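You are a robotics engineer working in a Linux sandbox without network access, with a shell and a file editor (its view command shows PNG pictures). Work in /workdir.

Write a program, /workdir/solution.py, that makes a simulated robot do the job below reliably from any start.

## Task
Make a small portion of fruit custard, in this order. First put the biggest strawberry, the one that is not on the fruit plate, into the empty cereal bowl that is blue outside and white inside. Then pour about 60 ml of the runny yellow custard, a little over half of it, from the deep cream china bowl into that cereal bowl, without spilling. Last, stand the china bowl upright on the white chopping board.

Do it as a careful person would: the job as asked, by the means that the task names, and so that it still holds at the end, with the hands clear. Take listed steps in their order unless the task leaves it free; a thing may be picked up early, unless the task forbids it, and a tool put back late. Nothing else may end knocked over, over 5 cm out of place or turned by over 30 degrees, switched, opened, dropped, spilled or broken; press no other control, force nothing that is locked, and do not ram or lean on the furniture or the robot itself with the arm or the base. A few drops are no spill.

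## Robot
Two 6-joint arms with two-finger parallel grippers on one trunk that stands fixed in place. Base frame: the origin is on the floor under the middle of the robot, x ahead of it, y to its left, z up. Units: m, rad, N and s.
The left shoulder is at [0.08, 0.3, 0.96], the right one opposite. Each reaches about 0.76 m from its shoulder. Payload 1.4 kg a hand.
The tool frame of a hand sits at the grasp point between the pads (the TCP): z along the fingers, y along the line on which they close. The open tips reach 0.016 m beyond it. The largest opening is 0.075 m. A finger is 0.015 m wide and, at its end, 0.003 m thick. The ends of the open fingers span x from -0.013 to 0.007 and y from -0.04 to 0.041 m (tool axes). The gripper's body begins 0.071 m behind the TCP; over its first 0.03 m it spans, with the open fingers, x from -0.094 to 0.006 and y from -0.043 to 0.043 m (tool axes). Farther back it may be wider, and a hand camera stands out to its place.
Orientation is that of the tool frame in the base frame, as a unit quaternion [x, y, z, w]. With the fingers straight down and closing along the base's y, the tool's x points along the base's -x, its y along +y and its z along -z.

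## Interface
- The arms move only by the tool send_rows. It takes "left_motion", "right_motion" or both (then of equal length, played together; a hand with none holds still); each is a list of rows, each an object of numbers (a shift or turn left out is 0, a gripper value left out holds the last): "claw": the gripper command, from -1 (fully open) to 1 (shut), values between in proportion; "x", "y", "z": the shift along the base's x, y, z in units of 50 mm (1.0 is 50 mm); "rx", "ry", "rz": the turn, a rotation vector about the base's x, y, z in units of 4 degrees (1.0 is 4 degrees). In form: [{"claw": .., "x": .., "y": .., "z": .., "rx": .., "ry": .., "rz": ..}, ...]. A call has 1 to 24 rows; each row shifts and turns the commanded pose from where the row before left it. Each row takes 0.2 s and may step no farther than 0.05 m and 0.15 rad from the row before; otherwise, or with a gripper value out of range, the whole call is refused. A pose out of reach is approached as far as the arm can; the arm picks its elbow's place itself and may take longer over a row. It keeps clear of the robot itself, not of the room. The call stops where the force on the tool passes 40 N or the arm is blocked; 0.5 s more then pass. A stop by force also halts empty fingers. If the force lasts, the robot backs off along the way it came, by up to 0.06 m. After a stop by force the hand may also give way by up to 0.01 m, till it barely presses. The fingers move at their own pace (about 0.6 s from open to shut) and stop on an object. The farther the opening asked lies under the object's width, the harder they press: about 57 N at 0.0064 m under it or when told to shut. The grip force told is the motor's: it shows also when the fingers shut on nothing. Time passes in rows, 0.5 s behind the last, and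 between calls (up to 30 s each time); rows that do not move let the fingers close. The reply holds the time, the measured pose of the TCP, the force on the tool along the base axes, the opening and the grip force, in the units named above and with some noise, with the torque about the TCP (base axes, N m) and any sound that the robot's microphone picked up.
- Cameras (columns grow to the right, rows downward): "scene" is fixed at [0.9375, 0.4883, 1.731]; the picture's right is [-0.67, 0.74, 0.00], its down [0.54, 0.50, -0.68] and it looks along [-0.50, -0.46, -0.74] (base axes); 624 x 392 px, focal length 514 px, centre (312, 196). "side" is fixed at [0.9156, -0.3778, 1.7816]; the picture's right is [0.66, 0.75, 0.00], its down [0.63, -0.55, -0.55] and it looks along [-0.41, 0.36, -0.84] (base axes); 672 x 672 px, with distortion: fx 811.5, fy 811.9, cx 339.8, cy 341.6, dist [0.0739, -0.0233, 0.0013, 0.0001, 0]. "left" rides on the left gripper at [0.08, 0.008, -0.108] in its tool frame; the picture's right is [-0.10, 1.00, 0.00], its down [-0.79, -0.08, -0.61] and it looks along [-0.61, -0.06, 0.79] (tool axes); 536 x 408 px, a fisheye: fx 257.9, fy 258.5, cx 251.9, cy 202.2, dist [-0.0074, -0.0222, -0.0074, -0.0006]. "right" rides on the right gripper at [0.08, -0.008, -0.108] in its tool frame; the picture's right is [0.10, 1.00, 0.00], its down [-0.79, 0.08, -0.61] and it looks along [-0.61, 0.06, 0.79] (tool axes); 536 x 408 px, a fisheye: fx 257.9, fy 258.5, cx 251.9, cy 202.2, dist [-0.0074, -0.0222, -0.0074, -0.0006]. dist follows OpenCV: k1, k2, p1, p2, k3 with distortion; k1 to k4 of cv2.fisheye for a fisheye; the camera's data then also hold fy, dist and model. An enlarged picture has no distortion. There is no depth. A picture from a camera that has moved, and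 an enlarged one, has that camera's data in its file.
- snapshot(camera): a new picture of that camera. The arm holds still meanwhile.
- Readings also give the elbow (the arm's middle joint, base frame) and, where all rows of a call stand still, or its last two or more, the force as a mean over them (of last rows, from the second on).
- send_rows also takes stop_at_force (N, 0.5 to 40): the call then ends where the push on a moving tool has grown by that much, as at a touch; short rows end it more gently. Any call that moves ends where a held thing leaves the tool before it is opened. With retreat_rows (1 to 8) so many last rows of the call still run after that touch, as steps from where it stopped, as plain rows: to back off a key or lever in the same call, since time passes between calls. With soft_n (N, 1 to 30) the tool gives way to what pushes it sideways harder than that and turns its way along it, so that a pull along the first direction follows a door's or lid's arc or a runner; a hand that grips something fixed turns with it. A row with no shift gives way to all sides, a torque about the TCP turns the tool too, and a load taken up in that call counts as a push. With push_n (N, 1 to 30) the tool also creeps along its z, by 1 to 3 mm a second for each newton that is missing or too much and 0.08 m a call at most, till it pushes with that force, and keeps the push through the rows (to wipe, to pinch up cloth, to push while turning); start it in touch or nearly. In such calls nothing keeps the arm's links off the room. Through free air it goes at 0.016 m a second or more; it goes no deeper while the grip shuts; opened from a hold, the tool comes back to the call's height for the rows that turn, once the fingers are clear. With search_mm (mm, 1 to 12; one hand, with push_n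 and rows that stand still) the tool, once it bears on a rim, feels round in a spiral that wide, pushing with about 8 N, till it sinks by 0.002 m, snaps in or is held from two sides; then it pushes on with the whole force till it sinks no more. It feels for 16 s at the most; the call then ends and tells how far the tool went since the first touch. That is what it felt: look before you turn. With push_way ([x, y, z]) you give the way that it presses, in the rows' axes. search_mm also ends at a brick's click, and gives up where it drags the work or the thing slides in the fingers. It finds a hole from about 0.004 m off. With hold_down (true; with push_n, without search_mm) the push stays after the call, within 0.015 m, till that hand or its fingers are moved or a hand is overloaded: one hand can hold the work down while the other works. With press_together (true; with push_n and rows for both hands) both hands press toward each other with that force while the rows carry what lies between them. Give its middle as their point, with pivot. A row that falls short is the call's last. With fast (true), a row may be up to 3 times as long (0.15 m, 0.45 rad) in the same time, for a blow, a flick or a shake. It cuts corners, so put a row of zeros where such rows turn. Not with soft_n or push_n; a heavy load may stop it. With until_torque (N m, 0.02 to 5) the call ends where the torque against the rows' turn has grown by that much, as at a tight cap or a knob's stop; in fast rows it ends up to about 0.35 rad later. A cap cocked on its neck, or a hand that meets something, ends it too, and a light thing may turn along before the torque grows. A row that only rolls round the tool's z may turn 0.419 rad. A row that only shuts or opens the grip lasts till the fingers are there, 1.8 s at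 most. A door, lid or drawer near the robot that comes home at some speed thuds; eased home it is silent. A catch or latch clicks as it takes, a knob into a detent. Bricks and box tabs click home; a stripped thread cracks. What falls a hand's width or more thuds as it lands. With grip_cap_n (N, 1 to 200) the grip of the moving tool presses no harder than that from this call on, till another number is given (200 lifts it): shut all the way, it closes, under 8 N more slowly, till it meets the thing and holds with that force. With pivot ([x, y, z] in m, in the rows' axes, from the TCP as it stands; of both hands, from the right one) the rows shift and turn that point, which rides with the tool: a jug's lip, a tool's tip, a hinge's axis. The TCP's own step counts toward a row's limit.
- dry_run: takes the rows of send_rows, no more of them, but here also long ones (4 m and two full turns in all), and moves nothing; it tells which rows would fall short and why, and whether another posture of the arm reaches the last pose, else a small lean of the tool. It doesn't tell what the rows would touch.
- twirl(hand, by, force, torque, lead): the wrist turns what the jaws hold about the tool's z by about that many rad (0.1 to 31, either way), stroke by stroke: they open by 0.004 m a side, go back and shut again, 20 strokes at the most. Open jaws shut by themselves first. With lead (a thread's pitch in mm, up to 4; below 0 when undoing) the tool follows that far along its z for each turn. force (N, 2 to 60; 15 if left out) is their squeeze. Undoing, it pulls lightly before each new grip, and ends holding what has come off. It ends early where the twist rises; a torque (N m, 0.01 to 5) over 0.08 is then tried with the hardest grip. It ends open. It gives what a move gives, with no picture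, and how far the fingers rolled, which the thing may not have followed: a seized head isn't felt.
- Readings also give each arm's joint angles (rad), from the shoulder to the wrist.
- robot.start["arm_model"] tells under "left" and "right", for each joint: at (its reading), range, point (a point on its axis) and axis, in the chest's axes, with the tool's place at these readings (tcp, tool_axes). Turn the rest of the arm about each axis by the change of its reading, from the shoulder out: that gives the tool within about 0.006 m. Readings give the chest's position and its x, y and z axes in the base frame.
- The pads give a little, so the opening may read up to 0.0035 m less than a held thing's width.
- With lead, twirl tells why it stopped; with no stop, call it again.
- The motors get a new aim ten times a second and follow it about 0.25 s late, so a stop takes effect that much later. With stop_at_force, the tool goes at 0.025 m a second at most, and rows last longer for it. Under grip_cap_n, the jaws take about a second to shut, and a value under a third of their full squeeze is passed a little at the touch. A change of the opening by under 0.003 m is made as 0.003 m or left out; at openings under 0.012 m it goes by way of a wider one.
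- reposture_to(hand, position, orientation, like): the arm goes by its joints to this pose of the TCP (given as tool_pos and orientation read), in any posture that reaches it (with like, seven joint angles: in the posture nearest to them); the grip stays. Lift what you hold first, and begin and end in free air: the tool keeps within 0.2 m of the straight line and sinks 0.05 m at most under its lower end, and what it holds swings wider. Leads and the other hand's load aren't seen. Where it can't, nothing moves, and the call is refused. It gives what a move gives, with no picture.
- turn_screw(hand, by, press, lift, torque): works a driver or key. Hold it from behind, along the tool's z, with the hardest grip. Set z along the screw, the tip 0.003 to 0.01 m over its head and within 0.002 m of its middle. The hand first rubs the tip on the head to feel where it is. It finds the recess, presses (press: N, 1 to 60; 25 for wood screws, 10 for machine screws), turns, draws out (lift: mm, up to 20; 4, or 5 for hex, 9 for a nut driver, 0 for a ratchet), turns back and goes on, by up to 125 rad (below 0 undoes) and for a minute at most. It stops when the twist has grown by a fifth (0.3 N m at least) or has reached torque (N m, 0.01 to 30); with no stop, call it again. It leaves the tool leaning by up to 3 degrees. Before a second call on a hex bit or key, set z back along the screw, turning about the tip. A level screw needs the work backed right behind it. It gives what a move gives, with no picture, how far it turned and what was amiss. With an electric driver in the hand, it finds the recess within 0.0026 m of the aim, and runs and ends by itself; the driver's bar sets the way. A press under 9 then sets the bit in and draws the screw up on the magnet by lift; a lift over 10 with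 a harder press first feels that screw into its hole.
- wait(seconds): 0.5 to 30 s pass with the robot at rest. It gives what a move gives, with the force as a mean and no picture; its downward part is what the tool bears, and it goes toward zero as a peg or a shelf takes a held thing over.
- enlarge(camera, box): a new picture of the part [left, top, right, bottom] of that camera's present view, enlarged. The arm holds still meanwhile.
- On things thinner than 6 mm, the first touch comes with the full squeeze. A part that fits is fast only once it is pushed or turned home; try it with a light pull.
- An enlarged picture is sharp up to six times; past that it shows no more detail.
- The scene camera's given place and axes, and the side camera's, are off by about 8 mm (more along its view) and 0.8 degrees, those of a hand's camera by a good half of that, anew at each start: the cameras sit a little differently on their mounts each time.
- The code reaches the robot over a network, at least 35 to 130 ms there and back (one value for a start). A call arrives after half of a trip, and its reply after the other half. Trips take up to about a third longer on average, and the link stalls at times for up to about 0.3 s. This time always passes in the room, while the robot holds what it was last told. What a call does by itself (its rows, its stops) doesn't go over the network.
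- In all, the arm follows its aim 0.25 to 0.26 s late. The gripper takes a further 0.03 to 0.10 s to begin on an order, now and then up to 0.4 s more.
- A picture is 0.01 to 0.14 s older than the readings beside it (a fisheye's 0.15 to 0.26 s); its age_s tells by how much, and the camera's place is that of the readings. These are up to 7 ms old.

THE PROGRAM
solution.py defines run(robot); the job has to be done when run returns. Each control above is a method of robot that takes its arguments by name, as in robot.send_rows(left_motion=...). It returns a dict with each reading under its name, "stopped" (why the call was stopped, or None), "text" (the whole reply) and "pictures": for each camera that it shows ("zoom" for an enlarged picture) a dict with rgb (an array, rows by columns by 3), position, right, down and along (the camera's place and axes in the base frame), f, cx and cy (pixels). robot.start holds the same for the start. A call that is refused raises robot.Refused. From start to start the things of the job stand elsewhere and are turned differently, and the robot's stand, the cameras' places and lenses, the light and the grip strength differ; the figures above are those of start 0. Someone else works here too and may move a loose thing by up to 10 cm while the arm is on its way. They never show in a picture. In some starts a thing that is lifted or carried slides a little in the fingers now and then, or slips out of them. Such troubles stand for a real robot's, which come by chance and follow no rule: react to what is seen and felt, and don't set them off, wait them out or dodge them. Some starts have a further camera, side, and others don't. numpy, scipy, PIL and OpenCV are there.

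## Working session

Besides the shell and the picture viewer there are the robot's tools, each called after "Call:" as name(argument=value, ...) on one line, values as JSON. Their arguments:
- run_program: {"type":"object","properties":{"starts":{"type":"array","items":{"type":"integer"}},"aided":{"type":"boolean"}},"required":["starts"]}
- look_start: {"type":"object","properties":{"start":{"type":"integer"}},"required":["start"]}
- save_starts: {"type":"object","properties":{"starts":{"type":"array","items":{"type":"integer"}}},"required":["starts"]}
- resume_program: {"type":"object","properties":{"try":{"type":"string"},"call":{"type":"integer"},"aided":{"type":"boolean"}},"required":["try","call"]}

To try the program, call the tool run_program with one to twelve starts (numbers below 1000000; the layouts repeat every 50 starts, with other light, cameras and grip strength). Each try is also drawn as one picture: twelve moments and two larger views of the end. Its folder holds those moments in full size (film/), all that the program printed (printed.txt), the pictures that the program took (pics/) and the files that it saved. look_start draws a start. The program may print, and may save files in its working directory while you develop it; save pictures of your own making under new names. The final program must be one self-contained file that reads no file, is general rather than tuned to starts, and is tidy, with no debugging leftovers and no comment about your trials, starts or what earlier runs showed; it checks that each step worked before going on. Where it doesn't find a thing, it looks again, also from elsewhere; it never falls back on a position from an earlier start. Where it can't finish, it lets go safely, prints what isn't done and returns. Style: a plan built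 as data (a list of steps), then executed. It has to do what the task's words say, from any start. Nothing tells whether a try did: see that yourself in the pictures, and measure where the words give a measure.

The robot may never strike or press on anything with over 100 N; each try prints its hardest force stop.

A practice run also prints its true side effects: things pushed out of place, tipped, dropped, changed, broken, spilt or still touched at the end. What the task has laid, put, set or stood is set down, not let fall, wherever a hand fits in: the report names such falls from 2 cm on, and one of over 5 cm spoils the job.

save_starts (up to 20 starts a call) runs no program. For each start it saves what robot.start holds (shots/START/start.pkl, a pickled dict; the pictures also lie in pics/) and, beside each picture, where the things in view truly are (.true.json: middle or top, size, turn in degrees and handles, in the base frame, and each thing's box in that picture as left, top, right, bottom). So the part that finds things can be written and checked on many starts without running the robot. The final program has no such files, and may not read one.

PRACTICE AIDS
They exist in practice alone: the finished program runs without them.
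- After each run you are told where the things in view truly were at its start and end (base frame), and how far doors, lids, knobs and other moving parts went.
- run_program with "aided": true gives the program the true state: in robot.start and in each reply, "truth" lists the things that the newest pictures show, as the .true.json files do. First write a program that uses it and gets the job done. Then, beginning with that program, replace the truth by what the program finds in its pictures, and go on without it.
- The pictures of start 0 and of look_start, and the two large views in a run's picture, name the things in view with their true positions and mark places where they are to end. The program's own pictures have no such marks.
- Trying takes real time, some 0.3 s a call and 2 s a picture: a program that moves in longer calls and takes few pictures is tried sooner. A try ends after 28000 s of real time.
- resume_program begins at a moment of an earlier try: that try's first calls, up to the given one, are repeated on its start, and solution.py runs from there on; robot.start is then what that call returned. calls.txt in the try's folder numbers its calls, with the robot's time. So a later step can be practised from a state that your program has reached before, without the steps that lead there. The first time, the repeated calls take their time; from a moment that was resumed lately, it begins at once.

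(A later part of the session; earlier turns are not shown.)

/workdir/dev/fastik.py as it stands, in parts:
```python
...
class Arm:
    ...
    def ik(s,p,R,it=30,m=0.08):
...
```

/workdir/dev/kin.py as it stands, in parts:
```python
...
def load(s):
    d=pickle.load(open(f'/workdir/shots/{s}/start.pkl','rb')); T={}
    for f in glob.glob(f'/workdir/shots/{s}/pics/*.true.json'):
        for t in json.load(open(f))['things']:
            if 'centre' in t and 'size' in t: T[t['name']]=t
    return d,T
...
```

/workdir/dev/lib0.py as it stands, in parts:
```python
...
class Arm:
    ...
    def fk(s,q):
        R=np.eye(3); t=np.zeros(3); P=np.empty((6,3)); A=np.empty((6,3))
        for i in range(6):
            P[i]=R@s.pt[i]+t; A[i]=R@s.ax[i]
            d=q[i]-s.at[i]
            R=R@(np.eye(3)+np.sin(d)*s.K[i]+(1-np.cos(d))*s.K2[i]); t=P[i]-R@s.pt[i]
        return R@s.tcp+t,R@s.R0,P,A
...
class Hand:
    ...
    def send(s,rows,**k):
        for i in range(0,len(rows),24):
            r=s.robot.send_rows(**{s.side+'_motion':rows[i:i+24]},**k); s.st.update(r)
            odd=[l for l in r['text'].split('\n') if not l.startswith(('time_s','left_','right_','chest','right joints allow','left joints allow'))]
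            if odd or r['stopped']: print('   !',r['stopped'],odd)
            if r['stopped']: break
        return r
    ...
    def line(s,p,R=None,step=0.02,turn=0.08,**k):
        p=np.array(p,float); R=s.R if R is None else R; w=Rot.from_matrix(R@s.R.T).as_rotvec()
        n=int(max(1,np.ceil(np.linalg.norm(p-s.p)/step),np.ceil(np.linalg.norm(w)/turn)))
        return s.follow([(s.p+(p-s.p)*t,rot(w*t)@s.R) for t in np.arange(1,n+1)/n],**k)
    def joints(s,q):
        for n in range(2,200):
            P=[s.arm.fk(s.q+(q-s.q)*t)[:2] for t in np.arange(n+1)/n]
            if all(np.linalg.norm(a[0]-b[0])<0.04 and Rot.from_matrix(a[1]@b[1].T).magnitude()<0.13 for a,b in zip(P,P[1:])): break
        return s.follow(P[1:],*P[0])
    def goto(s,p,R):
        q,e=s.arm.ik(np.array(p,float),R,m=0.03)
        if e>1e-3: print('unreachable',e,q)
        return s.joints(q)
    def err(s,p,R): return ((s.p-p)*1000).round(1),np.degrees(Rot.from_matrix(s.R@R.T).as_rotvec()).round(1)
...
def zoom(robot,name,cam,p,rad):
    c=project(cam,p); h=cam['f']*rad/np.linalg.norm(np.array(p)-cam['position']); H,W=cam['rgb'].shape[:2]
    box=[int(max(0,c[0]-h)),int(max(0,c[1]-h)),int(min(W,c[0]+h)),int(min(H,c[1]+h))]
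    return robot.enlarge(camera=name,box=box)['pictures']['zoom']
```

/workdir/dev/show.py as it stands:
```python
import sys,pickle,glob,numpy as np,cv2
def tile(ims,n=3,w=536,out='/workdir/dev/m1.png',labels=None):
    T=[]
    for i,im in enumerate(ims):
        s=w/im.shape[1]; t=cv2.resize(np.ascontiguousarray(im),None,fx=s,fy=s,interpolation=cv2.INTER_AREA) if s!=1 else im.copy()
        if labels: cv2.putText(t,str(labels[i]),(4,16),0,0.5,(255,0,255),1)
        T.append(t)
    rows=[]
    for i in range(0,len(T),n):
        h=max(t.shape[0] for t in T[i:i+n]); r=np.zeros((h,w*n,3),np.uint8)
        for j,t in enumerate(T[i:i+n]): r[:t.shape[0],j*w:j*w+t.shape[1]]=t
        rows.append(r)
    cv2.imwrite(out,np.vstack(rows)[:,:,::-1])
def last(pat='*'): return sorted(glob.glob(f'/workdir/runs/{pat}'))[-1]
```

View /workdir/dev/m1.png

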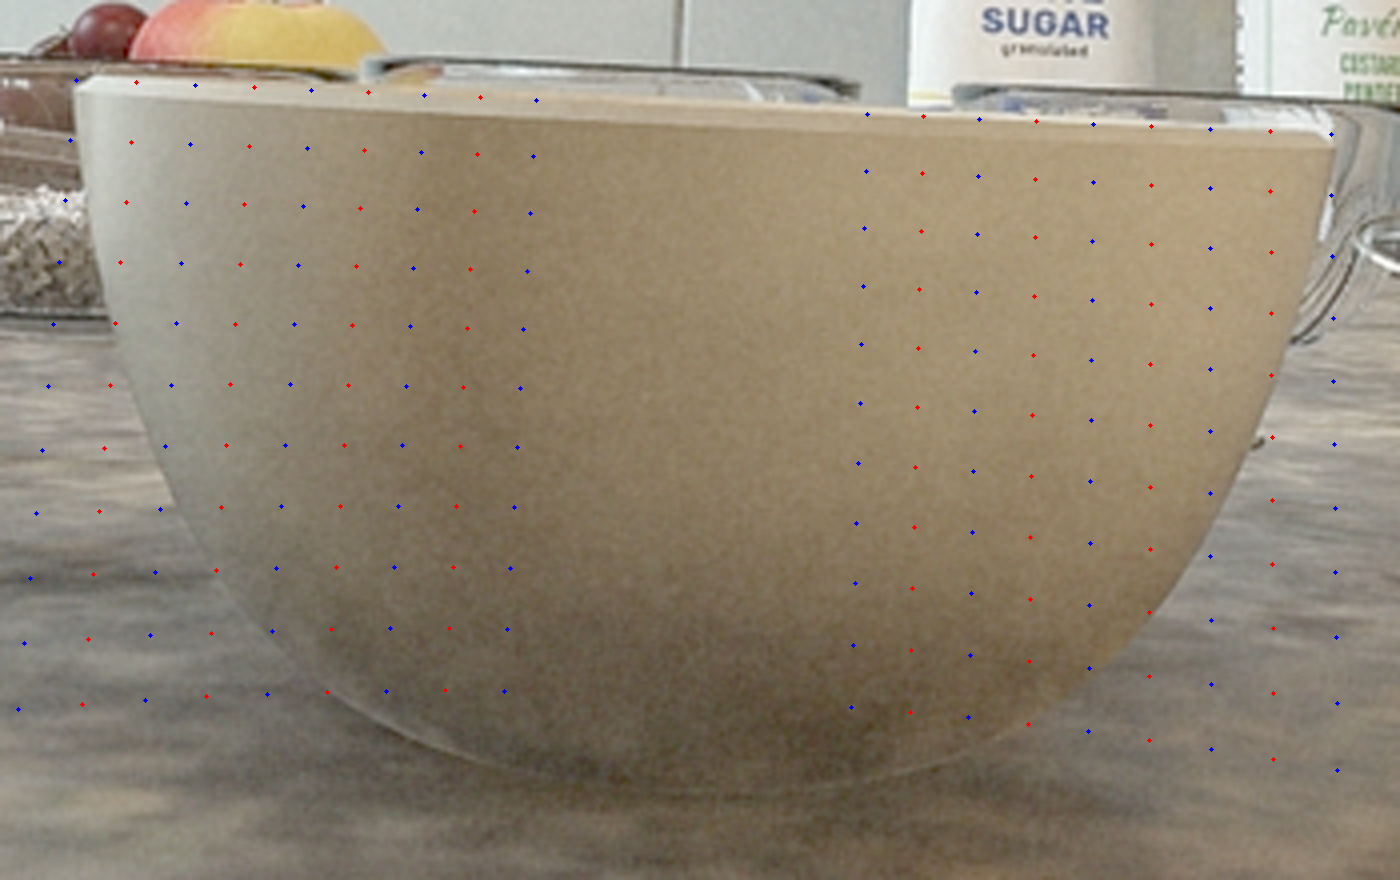

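```bash
cd /workdir/dev; cat > reach3.py <<'E'
from kin import load
from fastik import *
d,T=load(0); arm=Arm(d,'right')
def rot(v): return Rot.from_rotvec(v).as_matrix()
def Rz(a): return rot([0,0,a])
def grasp(alpha,flip,beta=np.radians(13),depth=0.005):
    n=np.array([1,0,0.]);t=np.array([0,1,0.]);u=np.array([0,0,1.])
    w=-np.cos(beta)*u+np.sin(beta)*n; nn=np.cos(beta)*n+np.sin(beta)*u
    z=np.cos(alpha)*w+np.sin(alpha)*t; y=nn*flip; x=np.cross(y,z)
    return np.array([-0.0535,0,0.051])+depth*w, np.c_[x,y,z]
rs=np.arange(0.44,0.82,0.01); yaws=np.arange(-180,180,10)
for al in (-60,-55,-50,-40,30,50,70):
  gp,gR=grasp(np.radians(al),1)
  print('alpha',al,'cam on counter',(gp+gR@[0.09,0,-0.12]).round(3))
  for psi in ((15,30,45,60,90) if al<0 else (-90,-60,-30,0,45,90)):
    ps=np.radians(psi); dirn=np.array([np.cos(ps),np.sin(ps),0]); lip=0.054*dirn+[0,0,0.051]; txt=''
    for tilt,h in ((22,1.01),(50,0.995)):
        Tm=rot(np.cross([0,0,1],dirn)*np.radians(tilt)); P=[];RR=[]
        for y in yaws:
            B=Rz(np.radians(y))@Tm
            for r in rs: P.append(np.array([0.08+r,-0.3,h])+B@(gp-lip)); RR.append(B@gR)
        q,e=arm.ik(np.array(P),np.array(RR),it=20,m=0.06); ok=(e<1e-3).reshape(len(yaws),-1)
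        cam=Tm@(gp+gR@[0.09,0,-0.12]-lip)
        best=[(rs[o].max(),y,rs[o].min()) for y,o in zip(yaws,ok) if o.any()]
        txt+=f' | t{tilt} camz {cam[2]+h:.2f} '+' '.join(f'{y}:{r*100:.0f}' for r,y,lo in best if r>max(best)[0]-0.015)
    print('  psi',psi,txt)
E
time python3 reach3.py
```

```text
alpha -60 cam on counter [-0.048  0.149  0.029]
  psi 15  | t22 camz 1.01 50:66 60:67 70:67 80:66 | t50 camz 1.03 70:67 80:68 90:68 100:68 110:67
  psi 30  | t22 camz 1.00 40:67 50:68 60:68 70:68 80:67 | t50 camz 1.00 60:70 70:71 80:71 90:71 100:70
  psi 45  | t22 camz 0.98 40:68 50:69 60:69 70:69 | t50 camz 0.97 50:72 60:73 70:73 80:73 90:72
  psi 60  | t22 camz 0.97 40:69 50:70 60:69 70:69 | t50 camz 0.94 50:73 60:74 70:74 80:73
  psi 90  | t22 camz 0.95 40:69 50:70 60:70 70:69 | t50 camz 0.91 40:72 50:73 60:73 70:73 80:72
alpha -55 cam on counter [-0.051  0.15   0.041]
  psi 15  | t22 camz 1.03 50:64 60:65 70:65 80:64 | t50 camz 1.04 80:66 90:67 100:66
  psi 30  | t22 camz 1.01 40:65 50:66 60:66 70:66 80:65 | t50 camz 1.01 60:69 70:70 80:70 90:70 100:69
  psi 45  | t22 camz 1.00 40:66 50:67 60:67 70:67 80:66 | t50 camz 0.98 50:71 60:72 70:72 80:72 90:71
  psi 60  | t22 camz 0.98 40:67 50:68 60:68 70:67 | t50 camz 0.95 50:72 60:73 70:73 80:73 90:72
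  psi 90  | t22 camz 0.97 40:68 50:69 60:68 70:68 | t50 camz 0.92 40:72 50:73 60:73 70:73 80:72
alpha -50 cam on counter [-0.054  0.15   0.054]
  psi 15  | t22 camz 1.04 50:62 60:62 70:62 80:61 | t50 camz 1.05 80:64 90:65 100:64 110:64
  psi 30  | t22 camz 1.02 50:64 60:64 70:64 80:63 | t50 camz 1.02 60:67 70:68 80:68 90:68 100:68
  psi 45  | t22 camz 1.01 40:64 50:65 60:65 70:65 80:64 | t50 camz 0.99 60:70 70:71 80:71 90:70
  psi 60  | t22 camz 0.99 40:66 50:66 60:66 70:66 | t50 camz 0.96 50:72 60:72 70:72 80:72 90:71
  psi 90  | t22 camz 0.98 30:66 40:67 50:67 60:67 70:66 | t50 camz 0.92 40:72 50:73 60:73 70:73 80:72
alpha -40 cam on counter [-0.06   0.146  0.079]
  psi 15  | t22 camz 1.06 50:57 60:58 70:57 | t50 camz 1.07 90:60 100:61 110:60 120:60
  psi 30  | t22 camz 1.05 40:58 50:59 60:59 70:59 80:58 | t50 camz 1.04 70:64 80:64 90:65 100:64
  psi 45  | t22 camz 1.03 40:60 50:61 60:61 70:60 | t50 camz 1.01 60:67 70:68 80:68 90:67 100:67
  psi 60  | t22 camz 1.02 40:62 50:62 60:62 70:61 | t50 camz 0.98 50:69 60:70 70:70 80:70 90:69
  psi 90  | t22 camz 1.00 30:63 40:64 50:64 60:64 70:63 | t50 camz 0.94 30:71 40:72 50:72 60:72 70:72 80:71
alpha 30 cam on counter [-0.086  0.018  0.191]
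  psi -90  | t22 camz 1.17 -20:62 | t50 camz 1.14 -150:48 -10:49
  psi -60  | t22 camz 1.18 -20:59 | t50 camz 1.17 -20:59
  psi -30  | t22 camz 1.19 -20:53 | t50 camz 1.19 -150:55
  psi 0  | t22 camz 1.19 -30:51 | t50 camz 1.19 -140:56
  psi 45  | t22 camz 1.18  | t50 camz 1.16 
  psi 90  | t22 camz 1.15 -30:54 | t50 camz 1.11 0:47 10:48 20:48 30:48 40:47
alpha 50 cam on counter [-0.085 -0.034  0.188]
  psi -90  | t22 camz 1.14 -10:60 | t50 camz 1.10 
  psi -60  | t22 camz 1.16 -10:57 | t50 camz 1.13 
  psi -30  | t22 camz 1.18 -20:61 | t50 camz 1.17 -160:51
  psi 0  | t22 camz 1.19 -20:52 | t50 camz 1.19 -140:58
  psi 45  | t22 camz 1.19 -30:56 | t50 camz 1.19 -140:49
  psi 90  | t22 camz 1.17 -30:59 | t50 camz 1.15 -30:46 -20:45
alpha 70 cam on counter [-0.081 -0.082  0.169]
  psi -90  | t22 camz 1.11  | t50 camz 1.05 
  psi -60  | t22 camz 1.13  | t50 camz 1.09 
  psi -30  | t22 camz 1.15 -20:47 | t50 camz 1.13 -20:68
  psi 0  | t22 camz 1.17 -20:62 | t50 camz 1.17 -150:55
  psi 45  | t22 camz 1.18 -30:64 | t50 camz 1.20 -140:53
  psi 90  | t22 camz 1.17 -30:62 | t50 camz 1.17 -40:56
real	0m7.363s
user	0m7.246s
sys	0m0.211s
```

```bash
cd /workdir
cat > dev/vis0.py <<'E'
import numpy as np, cv2
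from scipy.spatial.transform import Rotation as Rot
from scipy.optimize import least_squares
def unit(v):
    v=np.asarray(v,float); return v/np.linalg.norm(v,axis=-1,keepdims=True)
def rot(v): return Rot.from_rotvec(v).as_matrix()
UP=np.array([0,0,1.])
def turn_to(a,b):
    c=np.cross(a,b); s=np.linalg.norm(c)
    return rot(c/max(s,1e-12)*np.arctan2(s,a@b))
class View:
    def __init__(s,d):
        s.d=d; s.rgb=d['rgb']; s.pos=np.array(d['position'],float)
        s.R=Rot.from_matrix(np.c_[d['right'],d['down'],d['along']]).as_matrix()
        s.f=np.array([d['f'],d.get('fy',d['f'])]); s.c=np.array([d['cx'],d['cy']])-0.5
        s.model=d.get('model'); s.k=d.get('dist')
        s.img=cv2.GaussianBlur(s.rgb.astype(np.float32),(0,0),0.8)
    def project(s,P):
        Q=(np.asarray(P,float)-s.pos)@s.R; xy,z=Q[...,:2],Q[...,2:]
        if s.model=='fisheye':
            r=np.linalg.norm(xy,axis=-1,keepdims=True); t=np.arctan2(r,z); t2=np.minimum(t*t,1.7); k=s.k
            a=xy*t*(1+t2*(k[0]+t2*(k[1]+t2*(k[2]+t2*k[3]))))/np.maximum(r,1e-9)
        else:
            a=xy/np.maximum(z,1e-6)
            if s.model=='radial':
                r2=np.minimum((a*a).sum(-1,keepdims=True),1); k=s.k
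                a=a*(1+r2*(k[0]+r2*(k[1]+r2*k[4])))
        return a*s.f+s.c
    def sample(s,u,img=None):
        img=s.img if img is None else img; sh=u.shape[:-1]; m=u.reshape(-1,sh[-1],2).astype(np.float32)
        o=cv2.remap(img,m[...,0],m[...,1],cv2.INTER_LINEAR,borderMode=cv2.BORDER_CONSTANT,borderValue=(np.nan,)*4)
        return o.reshape(sh+img.shape[2:])
def ring(n):
    a=np.arange(n)*2*np.pi/n; return np.c_[np.cos(a),np.sin(a),0*a]
CHINA=dict(rim=[(0.0548,-0.0013),(0.0535,0.0)],H=0.051)
CEREAL=dict(rim=[(0.0738,-0.0005),(0.073,0.0)],H=0.068)
def fit_rim(v,B,c,axis=UP,reach=(0.012,0.006,0.003,0.002),tilt_sd=0.15,dbg=None):
    E=ring(120); c=np.array(c,float); A0=turn_to(UP,axis); x=np.r_[c,0,0]
    L=np.log(v.img[...,0]+10)
    pose=lambda x:(x[:3],A0@rot([x[3],x[4],0]))
    for w in reach:
        c,A=pose(x)
        U=np.array([v.project(c+(E*r+UP*z)@A.T) for r,z in B['rim']])
        t=np.roll(U[0],-1,0)-np.roll(U[0],1,0); N=unit(np.c_[t[:,1],-t[:,0]]); N*=np.sign(((U[0]-U[0].mean(0))*N).sum())
        k=(U*N).sum(-1).argmax(0); M=np.array([E[i]*B['rim'][j][0]+UP*B['rim'][j][1] for i,j in enumerate(k)]); U=U[k,np.arange(len(E))]
        scale=np.linalg.norm(U-U.mean(0),axis=1).mean()/B['rim'][0][0]
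        s=np.arange(-max(w*scale,3),max(w*scale,3)+0.01,0.5)
        P=v.sample(U[:,None]+s[None,:,None]*N[:,None],L)
        G=np.nan_to_num(P[:,:-4]-P[:,4:]); sm=s[2:-2]
        j=(G*np.exp(-0.5*(sm/sm.max())**2)).argmax(1); j=np.clip(j,1,len(sm)-2); i=np.arange(len(E))
        a,b,d=G[i,j-1],G[i,j],G[i,j+1]; off=sm[j]+0.25*np.clip((a-d)/np.minimum(a-2*b+d,-1e-6),-2,2)
        Q=U+off[:,None]*N; wt=np.clip(b/0.15,0,1)
        def res(x):
            c,A=pose(x); return np.r_[wt*((v.project(c+M@A.T)-Q)*N).sum(1),x[3:]/tilt_sd]
        x=least_squares(res,x,loss='cauchy',f_scale=max(0.6,w*scale/8),x_scale=[.01,.01,.01,.1,.1]).x
    c,A=pose(x); e=np.abs(((v.project(c+M@A.T)-Q)*N).sum(1)); good=(e<max(1,0.0005*scale))&(b>0.03)
    if dbg is not None: dbg.update(Q=Q,good=good,U=v.project(c+M@A.T))
    return c,A[:,2],good.mean()
E
cat > dev/t1.py <<'E'
from vis0 import *; from show import *
o=pickle.load(open('../runs/004_start0/zooms.pkl','rb')); o2=pickle.load(open('../runs/006_start0/zooms.pkl','rb'))
ims=[]
for d,B,c in [(o['china_side']['pictures']['zoom'],CHINA,[.555,-.327,.951]),(o['china_scene']['pictures']['zoom'],CHINA,[.555,-.327,.951]),(o['cereal_side']['pictures']['zoom'],CEREAL,[.646,-.075,.968]),(o['cereal_scene']['pictures']['zoom'],CEREAL,[.646,-.075,.968]),(o2[2],CHINA,[.555,-.327,.951]),(o2[3],CHINA,[.555,-.327,.951])]:
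    v=View(d); g={}; r=fit_rim(v,B,c,reach=(0.025,0.012,0.006,0.003,0.002),dbg=g); print((1000*(r[0]-c)).round(1),np.degrees(r[1][:2]).round(1),r[2])
    im=v.rgb.copy()
    for q,k in zip(g['Q'],g['good']): cv2.circle(im,tuple(np.round(q).astype(int)),1,(0,255,0) if k else (255,0,0),-1)
    ims.append(im)
tile(ims,w=500)
E
cd dev; python3 t1.py
```

```text
[3.4 3.8 9.3] [ 0.4 -0.1] 0.8333333333333334
[18.7 48.  40.1] [5.8 8.2] 0.44166666666666665
[0.6 5.4 4.2] [ 0.1 -0.5] 1.0
[-4.4  0.9  7.3] [ 0.4 -0.5] 1.0
[-11.2  -2.1   6.5] [0.1 2. ] 0.825
[-7.4  0.8  7.2] [1.  1.9] 0.9333333333333333
```

View /workdir/dev/m1.png

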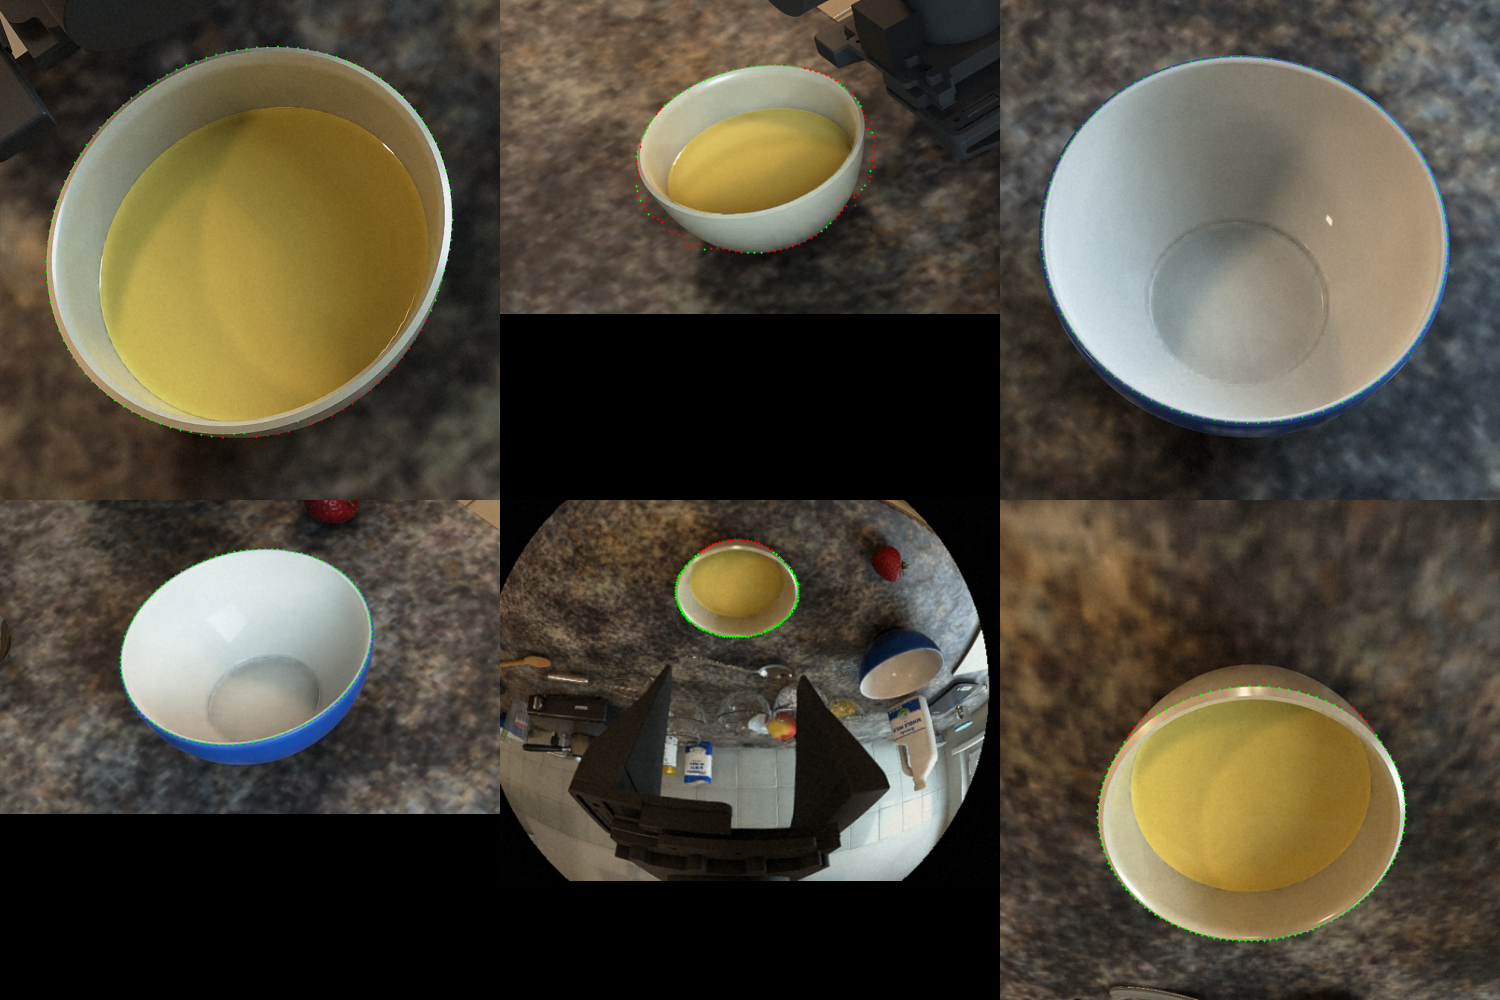

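```bash
cd /workdir; cat dev/lib0.py > solution.py; cat >> solution.py <<'E'
UP=np.array([0,0,1.])
def grasp(alpha,beta=np.radians(13),depth=0.005):
    n=np.array([1,0,0.]);t=np.array([0,1,0.])
    w=-np.cos(beta)*UP+np.sin(beta)*n; nn=np.cos(beta)*n+np.sin(beta)*UP
    z=np.cos(alpha)*w+np.sin(alpha)*t; x=np.cross(nn,z)
    return np.array([-0.0532,0,0.0])+depth*w, np.c_[x,nn,z]
def viewpoint(hand,cam,C):
    rng=np.random.default_rng(0); a=hand.arm; best=(-9,None)
    cp=hand.R.T@(cam['position']-hand.p); cR=hand.R.T@np.c_[cam['right'],cam['down'],cam['along']]
    for i in range(6000):
        q=rng.uniform(a.lo+0.1,a.hi-0.1) if i<3000 else np.clip(best[1]+rng.normal(0,0.08,6),a.lo+0.1,a.hi-0.1)
        if i<3000: q[0]=rng.uniform(0,1); q[1]=rng.uniform(-0.3,0.9); q[2]=rng.uniform(0.4,1.8)
        p,R,P,A=a.fk(q); c=p+R@cp; d=C-c; l=unit((R@cR).T@d)
        pen=max(0,l[1]+0.3)+max(0,np.arccos(l[2])-0.65)+5*max(0,1.09-min(p[2],c[2]))+5*max(0,C[1]+0.12-min(p[1],c[1]))
        sc=np.arcsin(-unit(d)[2])-2*abs(np.linalg.norm(d)-0.3)-5*pen
        if sc>best[0]: best=(sc,q,c,np.degrees(np.arcsin(-unit(d)[2])))
    print(best); return best[1]
def run(robot):
    st=dict(robot.start); H=Hand(robot,'right',st); L=Hand(robot,'left',st); out=[]; pics=robot.start['pictures']
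    T={t['name']:np.array(t['centre']) for t in st['truth'] if 'centre' in t}
    D=T['deep china bowl'].copy(); D[2]=0.951; C=T['cereal bowl'].copy(); C[2]=0.968
    ql=viewpoint(L,pics['left'],C)
    L.line(L.p+[-0.02,0,0.13]); H.line(H.p+[-0.02,0,0.12]); L.joints(ql)
    lc=robot.snapshot(camera='left')['pictures']['left']
    def look(tag,P,rad):
        r=robot.wait(seconds=0.5); st.update(r)
        o=dict(tag=tag,p=H.p,R=H.R,t=r['time_s'],right=robot.snapshot(camera='right')['pictures']['right'],side=zoom(robot,'side',pics['side'],P,rad),scene=zoom(robot,'scene',pics['scene'],P,rad),left=zoom(robot,'left',lc,P,rad))
        o['truth']=[t for t in robot.wait(seconds=0.5)['truth'] if 'china' in t['name'] or 'cereal' in t['name']]
        print(tag,o['t'],st['right_width'],st['right_gripper_force'],st['right_wrist_force'],[{k:v for k,v in t.items() if k not in('name','size','yaw')} for t in o['truth']]); out.append(o)
    gp,gR=grasp(np.radians(-56)); B=Rz(np.radians(65))
    H.goto(D+B@gp+0.08*UP,B@gR); H.line(D+B@gp+0.05*UP,B@gR); H.send([{'claw':0.0}]); look('pre',D,0.1)
    H.line(D+B@gp,B@gR,step=0.01); H.line(D+B@gp,B@gR); print(H.err(D+B@gp,B@gR)); look('at',D,0.1)
    H.send([{'claw':1.0}],grip_cap_n=40); look('shut',D,0.1)
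    H.line(H.p+0.03*UP,step=0.005); look('lift',D+0.03*UP,0.1)
    ps=np.radians(45); dirn=np.array([np.cos(ps),np.sin(ps),0]); lip=0.054*dirn
    B0=Rz(np.radians(22+62)); w=B0@dirn
    def pose(tilt,h):
        Bm=B0@rot(np.cross(UP,dirn)*np.radians(tilt)); return C-0.015*w+h*UP+Bm@(gp-lip),Bm@gR
    H.line(H.p+0.085*UP,step=0.01)
    H.line(*pose(0,0.07),step=0.012,turn=0.04); look('over',C+0.02*UP,0.12)
    for tilt in (15,22,26,30,34,38,42,46,50,54,58,64):
        H.line(*pose(tilt,np.interp(tilt,[0,22,50],[0.07,0.052,0.035])),step=0.005,turn=0.02); robot.wait(seconds=2); look(f't{tilt}',C+0.01*UP,0.11)
    H.line(*pose(0,0.07),step=0.01,turn=0.05); look('back',C+0.02*UP,0.12)
    H.line(D+B@gp+0.11*UP,B@gR,step=0.012,turn=0.04); H.line(D+B@gp+0.002*UP,B@gR,step=0.008); H.send([{'claw':0.0}]); H.line(H.p+0.1*UP)
    look('end',C,0.1)
    pickle.dump(out,open('zooms.pkl','wb'))
E
```

```text
(no output)
```

Call:
run_program(starts=[0], aided=true)

```text
start 0: the program ran to its end; ended at 139 s after 156 calls; force stops 0; side effects: none; picture: runs/007_start0/film.png
truly, at the start (base frame, m): big strawberry middle [0.505, -0.17, 0.918], turned -6.0 degrees; cereal bowl middle [0.646, -0.075, 0.934], turned 9.0 degrees; deep china bowl middle [0.555, -0.327, 0.926], turned -87.0 degrees; chopping board top [0.566, 0.301, 0.912], turned -70.0 degrees; chopping board middle [0.566, 0.301, 0.906], turned -70.0 degrees; top counter drawer middle [0.682, -0.25, 0.771], slid to 0.0 (shut 0.0, open 0.475); spoon middle [0.732, -0.315, 0.909], turned 85.0 degrees; second counter drawer middle [0.682, -0.25, 0.629], slid to 0.0 (shut 0.0, open 0.475); baking cupboard door middle [0.484, 0.363, 0.506], turned to 0.0 degrees (shut 0.0, open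 108.0); glass sugar bowl middle [0.82, -0.188, 0.926], turned -90.0 degrees
truly, at the end (base frame, m): big strawberry middle [0.505, -0.17, 0.918], turned -6.0 degrees; cereal bowl middle [0.646, -0.075, 0.934], turned 9.0 degrees; deep china bowl middle [0.556, -0.33, 0.926], turned -89.0 degrees; chopping board top [0.566, 0.301, 0.912], turned -70.0 degrees; spoon middle [0.732, -0.315, 0.909], turned 85.0 degrees; chopping board middle [0.566, 0.301, 0.906], turned -70.0 degrees; fluted glass bowl middle [0.859, -0.293, 0.928], turned -90.0 degrees; kitchen scale tare button middle [0.758, 0.289, 0.919], slid to -0.0 (shut 0.0, open 0.002); whisk middle [0.775, -0.58, 0.927], turned 86.0 degrees; glass sugar bowl middle [0.82, -0.188, 0.926], turned -90.0 degrees; lid middle [0.888, 0.168, 1.139], turned -24.0 degrees; milk bottle middle [0.888, 0.168, 1.021], turned -24.0 degrees; fluted glass bowl middle [0.9, -0.425, 0.928], turned -83.0 degrees; smoked glass bowl middle [0.889, -0.058, 0.926], turned -90.0 degrees; saffron box lid middle [0.897, -0.149, 0.93], turned -92.0 degrees; saffron box middle [0.896, -0.148, 0.925], turned -92.0 degrees
truly, parts that move: top counter drawer slides from 0 (shut) to 475 (open) mm: 0 at the start, 0 to 0 on the way, 0 at the end; second counter drawer slides from 0 (shut) to 475 (open) mm: 0 at the start, 0 to 0 on the way, 0 at the end; baking cupboard door turns from 0 (shut) to 108 (open) degrees: 0 at the start, 0 to 0 on the way, 0 at the end; kitchen scale tare button slides from 0 (shut) to 2 (open) mm: -0 at the start, -0 to -0 on the way, -0 at the end
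 1.039]}]
t22 53.6 0.005 34.0 [7.3, 1.3, -1.7] [{'centre': [0.646, -0.075, 0.934], 'tilt': 0, 'foot_top_z': [0.9, 0.968]}, {'centre': [0.695, -0.138, 1.005], 'tilt': 24, 'foot_top_z': [0.956, 1.055]}]
t26 59.9 0.005 34.4 [7.5, 2.5, -2.4] [{'centre': [0.646, -0.075, 0.934], 'tilt': 0, 'foot_top_z': [0.9, 0.968]}, {'centre': [0.696, -0.138, 1.014], 'tilt': 28, 'foot_top_z': [0.959, 1.068]}]
t30 66.2 0.005 34.2 [7.1, 2.4, -1.0] [{'centre': [0.646, -0.075, 0.934], 'tilt': 0, 'foot_top_z': [0.9, 0.968]}, {'centre': [0.697, -0.139, 1.019], 'tilt': 32, 'foot_top_z': [0.961, 1.077]}]
t34 72.5 0.005 34.3 [6.1, 2.2, -1.3] [{'centre': [0.646, -0.075, 0.934], 'tilt': 0, 'foot_top_z': [0.9, 0.968]}, {'centre': [0.698, -0.137, 1.023], 'tilt': 37, 'foot_top_z': [0.962, 1.085]}]
t38 78.8 0.005 34.2 [6.2, 1.9, -1.7] [{'centre': [0.646, -0.075, 0.934], 'tilt': 0, 'foot_top_z': [0.9, 0.968]}, {'centre': [0.696, -0.138, 1.023], 'tilt': 41, 'foot_top_z': [0.959, 1.087]}]
t42 85.0 0.005 33.2 [5.6, 1.7, -1.3] [{'centre': [0.646, -0.075, 0.934], 'tilt': 0, 'foot_top_z': [0.9, 0.968]}, {'centre': [0.696, -0.136, 1.031], 'tilt': 45, 'foot_top_z': [0.964, 1.097]}]
t46 91.3 0.005 34.0 [4.9, 1.1, -1.3] [{'centre': [0.646, -0.075, 0.934], 'tilt': 0, 'foot_top_z': [0.9, 0.968]}, {'centre': [0.694, -0.137, 1.032], 'tilt': 49, 'foot_top_z': [0.963, 1.101]}]
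t50 97.6 0.005 33.8 [1.1, -0.7, -0.4] [{'centre': [0.646, -0.075, 0.934], 'tilt': 0, 'foot_top_z': [0.9, 0.968]}, {'centre': [0.694, -0.135, 1.041], 'tilt': 53, 'foot_top_z': [0.97, 1.112]}]
t54 103.9 0.0049 33.8 [0.8, -0.7, -0.2] [{'centre': [0.646, -0.075, 0.934], 'tilt': 0, 'foot_top_z': [0.9, 0.968]}, {'centre': [0.692, -0.135, 1.037], 'tilt': 57, 'foot_top_z': [0.966, 1.109]}]
t58 110.2 0.0049 33.6 [1.1, -0.4, 0.2] [{'centre': [0.646, -0.075, 0.934], 'tilt': 0, 'foot_top_z': [0.9, 0.968]}, {'centre': [0.691, -0.132, 1.038], 'tilt': 61, 'foot_top_z': [0.965, 1.111]}]
t64 116.9 0.0049 33.2 [-0.4, -0.2, 1.5] [{'centre': [0.646, -0.075, 0.934], 'tilt': 0, 'foot_top_z': [0.9, 0.968]}, {'centre': [0.69, -0.132, 1.046], 'tilt': 67, 'foot_top_z': [0.972, 1.119]}]
back 124.5 0.0049 33.8 [-7.8, -1.1, -3.5] [{'centre': [0.646, -0.075, 0.934], 'tilt': 0, 'foot_top_z': [0.9, 0.968]}, {'centre': [0.684, -0.13, 1.007], 'tilt': 3, 'foot_top_z': [0.977, 1.037]}]
end 137.6 0.0377 0.1 [0.2, 1.0, -2.7] [{'centre': [0.646, -0.075, 0.934], 'tilt': 0, 'foot_top_z': [0.9, 0.968]}, {'centre': [0.556, -0.33, 0.926], 'tilt': 0, 'foot_top_z': [0.9, 0.951]}]
```

```bash
cd /workdir/dev; head -9 ../runs/007_start0/printed.txt | cut -c1-330; python3 -c "
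from show import *
o=pickle.load(open(last()+'/zooms.pkl','rb')); D={x['tag']:x for x in o}
ims=[];lab=[]
for t in ('at','lift','t30','t42'):
    for c in ('right','side','scene','left'): ims.append(D[t][c]['rgb']); lab.append(t+c)
tile(ims,n=4,w=440,labels=lab)"
```

```text
(np.float64(0.7397889751040693), array([ 0.565804  ,  0.43467807,  1.11875943,  0.87507747,  1.59394934,
       -1.95949   ]), array([0.54356347, 0.12631116, 1.20085062]), np.float64(45.87122770400555))
pre 15.0 0.0379 0.0 [0.7, 1.0, 1.2] [{'centre': [0.646, -0.075, 0.934], 'tilt': 0, 'foot_top_z': [0.9, 0.968]}, {'centre': [0.555, -0.327, 0.926], 'tilt': 0, 'foot_top_z': [0.9, 0.951]}]
(array([-0.9, -0.2, -1.1]), array([ 0. ,  0.1, -0.2]))
at 20.1 0.0379 0.2 [-0.8, 0.5, 1.8] [{'centre': [0.646, -0.075, 0.934], 'tilt': 0, 'foot_top_z': [0.9, 0.968]}, {'centre': [0.555, -0.327, 0.926], 'tilt': 0, 'foot_top_z': [0.9, 0.951]}]
shut 24.7 0.005 34.9 [-2.0, 0.4, 0.5] [{'centre': [0.646, -0.075, 0.934], 'tilt': 0, 'foot_top_z': [0.9, 0.968]}, {'centre': [0.555, -0.328, 0.926], 'tilt': 0, 'foot_top_z': [0.9, 0.951]}]
lift 29.0 0.005 33.9 [1.0, -0.7, -4.1] [{'centre': [0.646, -0.075, 0.934], 'tilt': 0, 'foot_top_z': [0.9, 0.968]}, {'centre': [0.547, -0.328, 0.927], 'tilt': 4, 'foot_top_z': [0.898, 0.957]}]
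over 38.4 0.005 34.3 [-9.0, -2.3, -5.7] [{'centre': [0.646, -0.075, 0.934], 'tilt': 0, 'foot_top_z': [0.9, 0.968]}, {'centre': [0.692, -0.141, 1.015], 'tilt': 3, 'foot_top_z': [0.987, 1.044]}]
t15 46.6 0.005 34.6 [7.7, 1.4, -0.7] [{'centre': [0.646, -0.075, 0.934], 'tilt': 0, 'foot_top_z': [0.9, 0.968]}, {'centre': [0.696, -0.132, 0.997], 'tilt': 16, 'foot_top_z': [0.955, 1.039]}]
```

View /workdir/dev/m1.png

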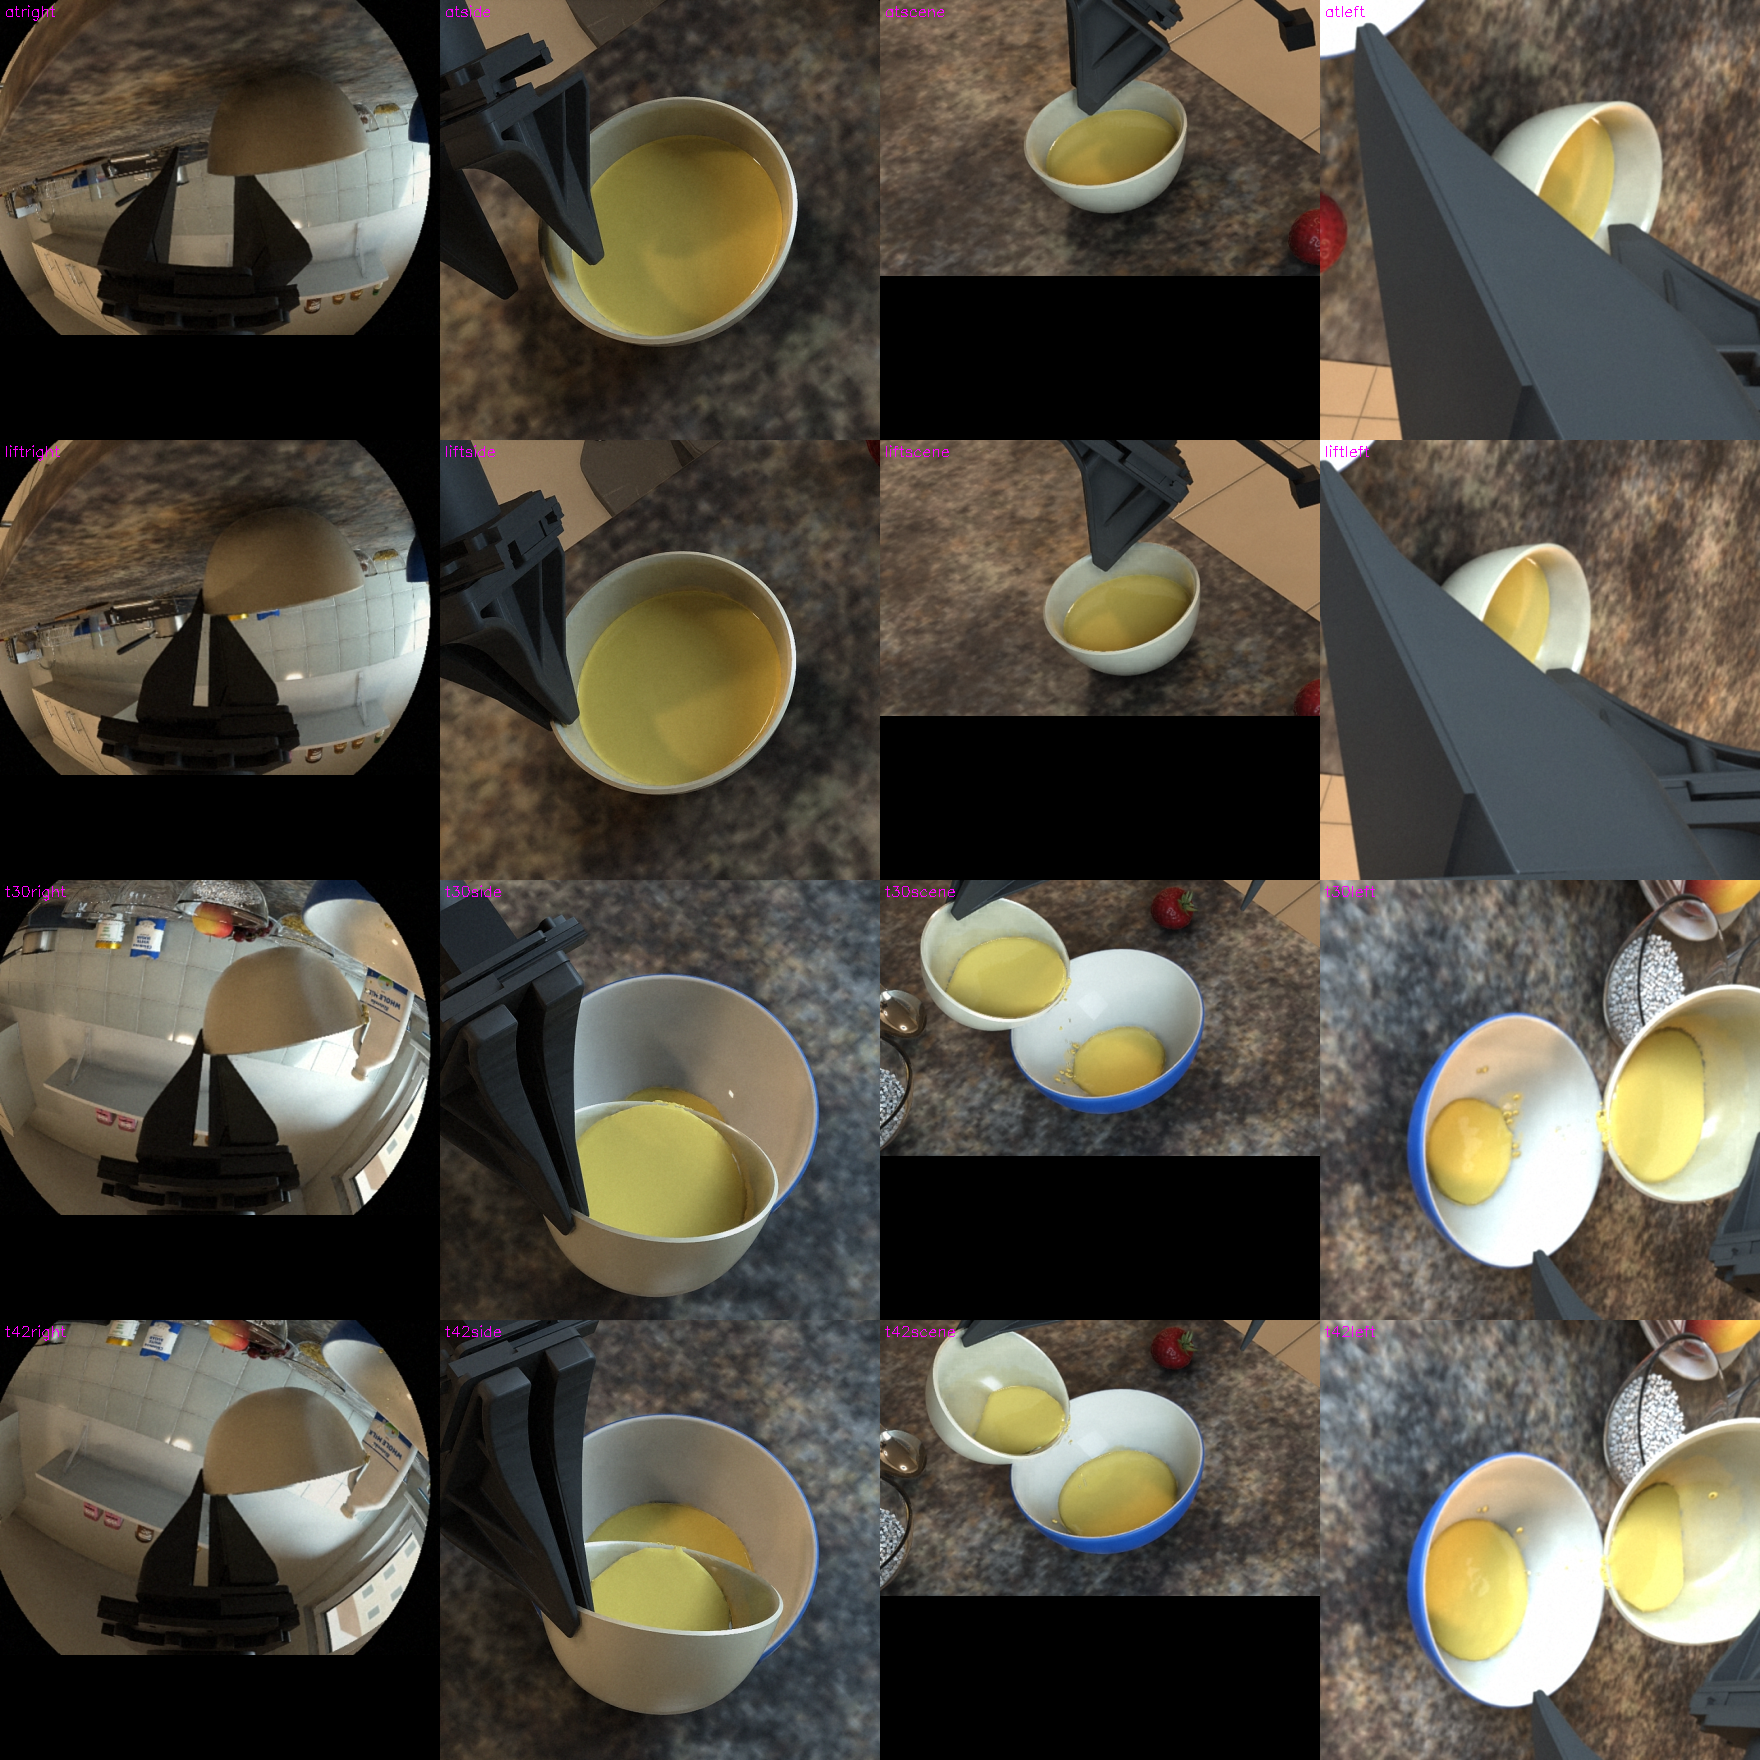

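```bash
cd /workdir/dev; python3 -c "
from show import *; from lib0 import *
o=pickle.load(open(last()+'/zooms.pkl','rb')); D={x['tag']:x for x in o}
ims=[];lab=[]
for t in ('over','t22','t26','t34','t38','t46','t50','t58','t64','back','end'):
    ims.append(D[t]['left']['rgb']); lab.append(t)
ims.append(D['end']['side']['rgb']); lab.append('end side')
tile(ims,n=4,w=440,labels=lab)
x=D['at']; c=x['R'].T@(np.array(x['truth'][1]['centre'])-x['p']); a=x['R'].T@[0,0,1]
for x in o:
    t=[t for t in x['truth'] if 'china' in t['name']][0]
    print(x['tag'],x['p'],((np.array(t['centre'])-x['p']-x['R']@c)*1000).round(0),t['tilt'],np.degrees(np.arccos((x['R']@a)[2])).round(1))
"
```

```text
pre [ 0.5336 -0.3755  1.0052] [ -2.   1. -60.] 0 1.2
at [ 0.5321 -0.3744  0.945 ] [0. 0. 0.] 0 0.0
shut [ 0.5335 -0.373   0.9457] [-1. -3. -1.] 0 0.5
lift [ 0.5259 -0.3731  0.9505] [-1. -3. -4.] 4 3.7
over [ 0.6849 -0.1875  1.04  ] [ 0. -6. -6.] 3 1.0
t15 [ 0.6862 -0.1742  1.0311] [ 2. -6. -6.] 16 14.2
t22 [ 0.6813 -0.1765  1.0428] [ 2. -6. -6.] 24 22.0
t26 [ 0.6801 -0.1746  1.0522] [ 3. -6. -5.] 28 26.3
t30 [ 0.6794 -0.1734  1.0582] [ 2. -7. -5.] 32 30.1
t34 [ 0.6773 -0.1691  1.0627] [ 4. -7. -4.] 37 34.6
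t38 [ 0.6741 -0.1682  1.0636] [ 4. -7. -3.] 41 38.4
t42 [ 0.6719 -0.1643  1.0708] [ 4. -7. -2.] 45 42.3
t46 [ 0.6681 -0.1624  1.0728] [ 4. -7. -1.] 49 46.6
t50 [ 0.666 -0.158  1.08 ] [ 4. -8.  1.] 53 50.4
t54 [ 0.6628 -0.1546  1.0772] [ 4. -9.  1.] 57 54.2
t58 [ 0.6595 -0.15    1.0772] [ 4. -8.  2.] 61 58.3
t64 [ 0.6555 -0.1461  1.0833] [ 4. -9.  4.] 67 64.1
back [ 0.6756 -0.1794  1.0323] [ 0. -2. -5.] 3 1.5
end [ 0.5363 -0.3737  1.0563] [  -4.   -4. -112.] 0 2.5
```

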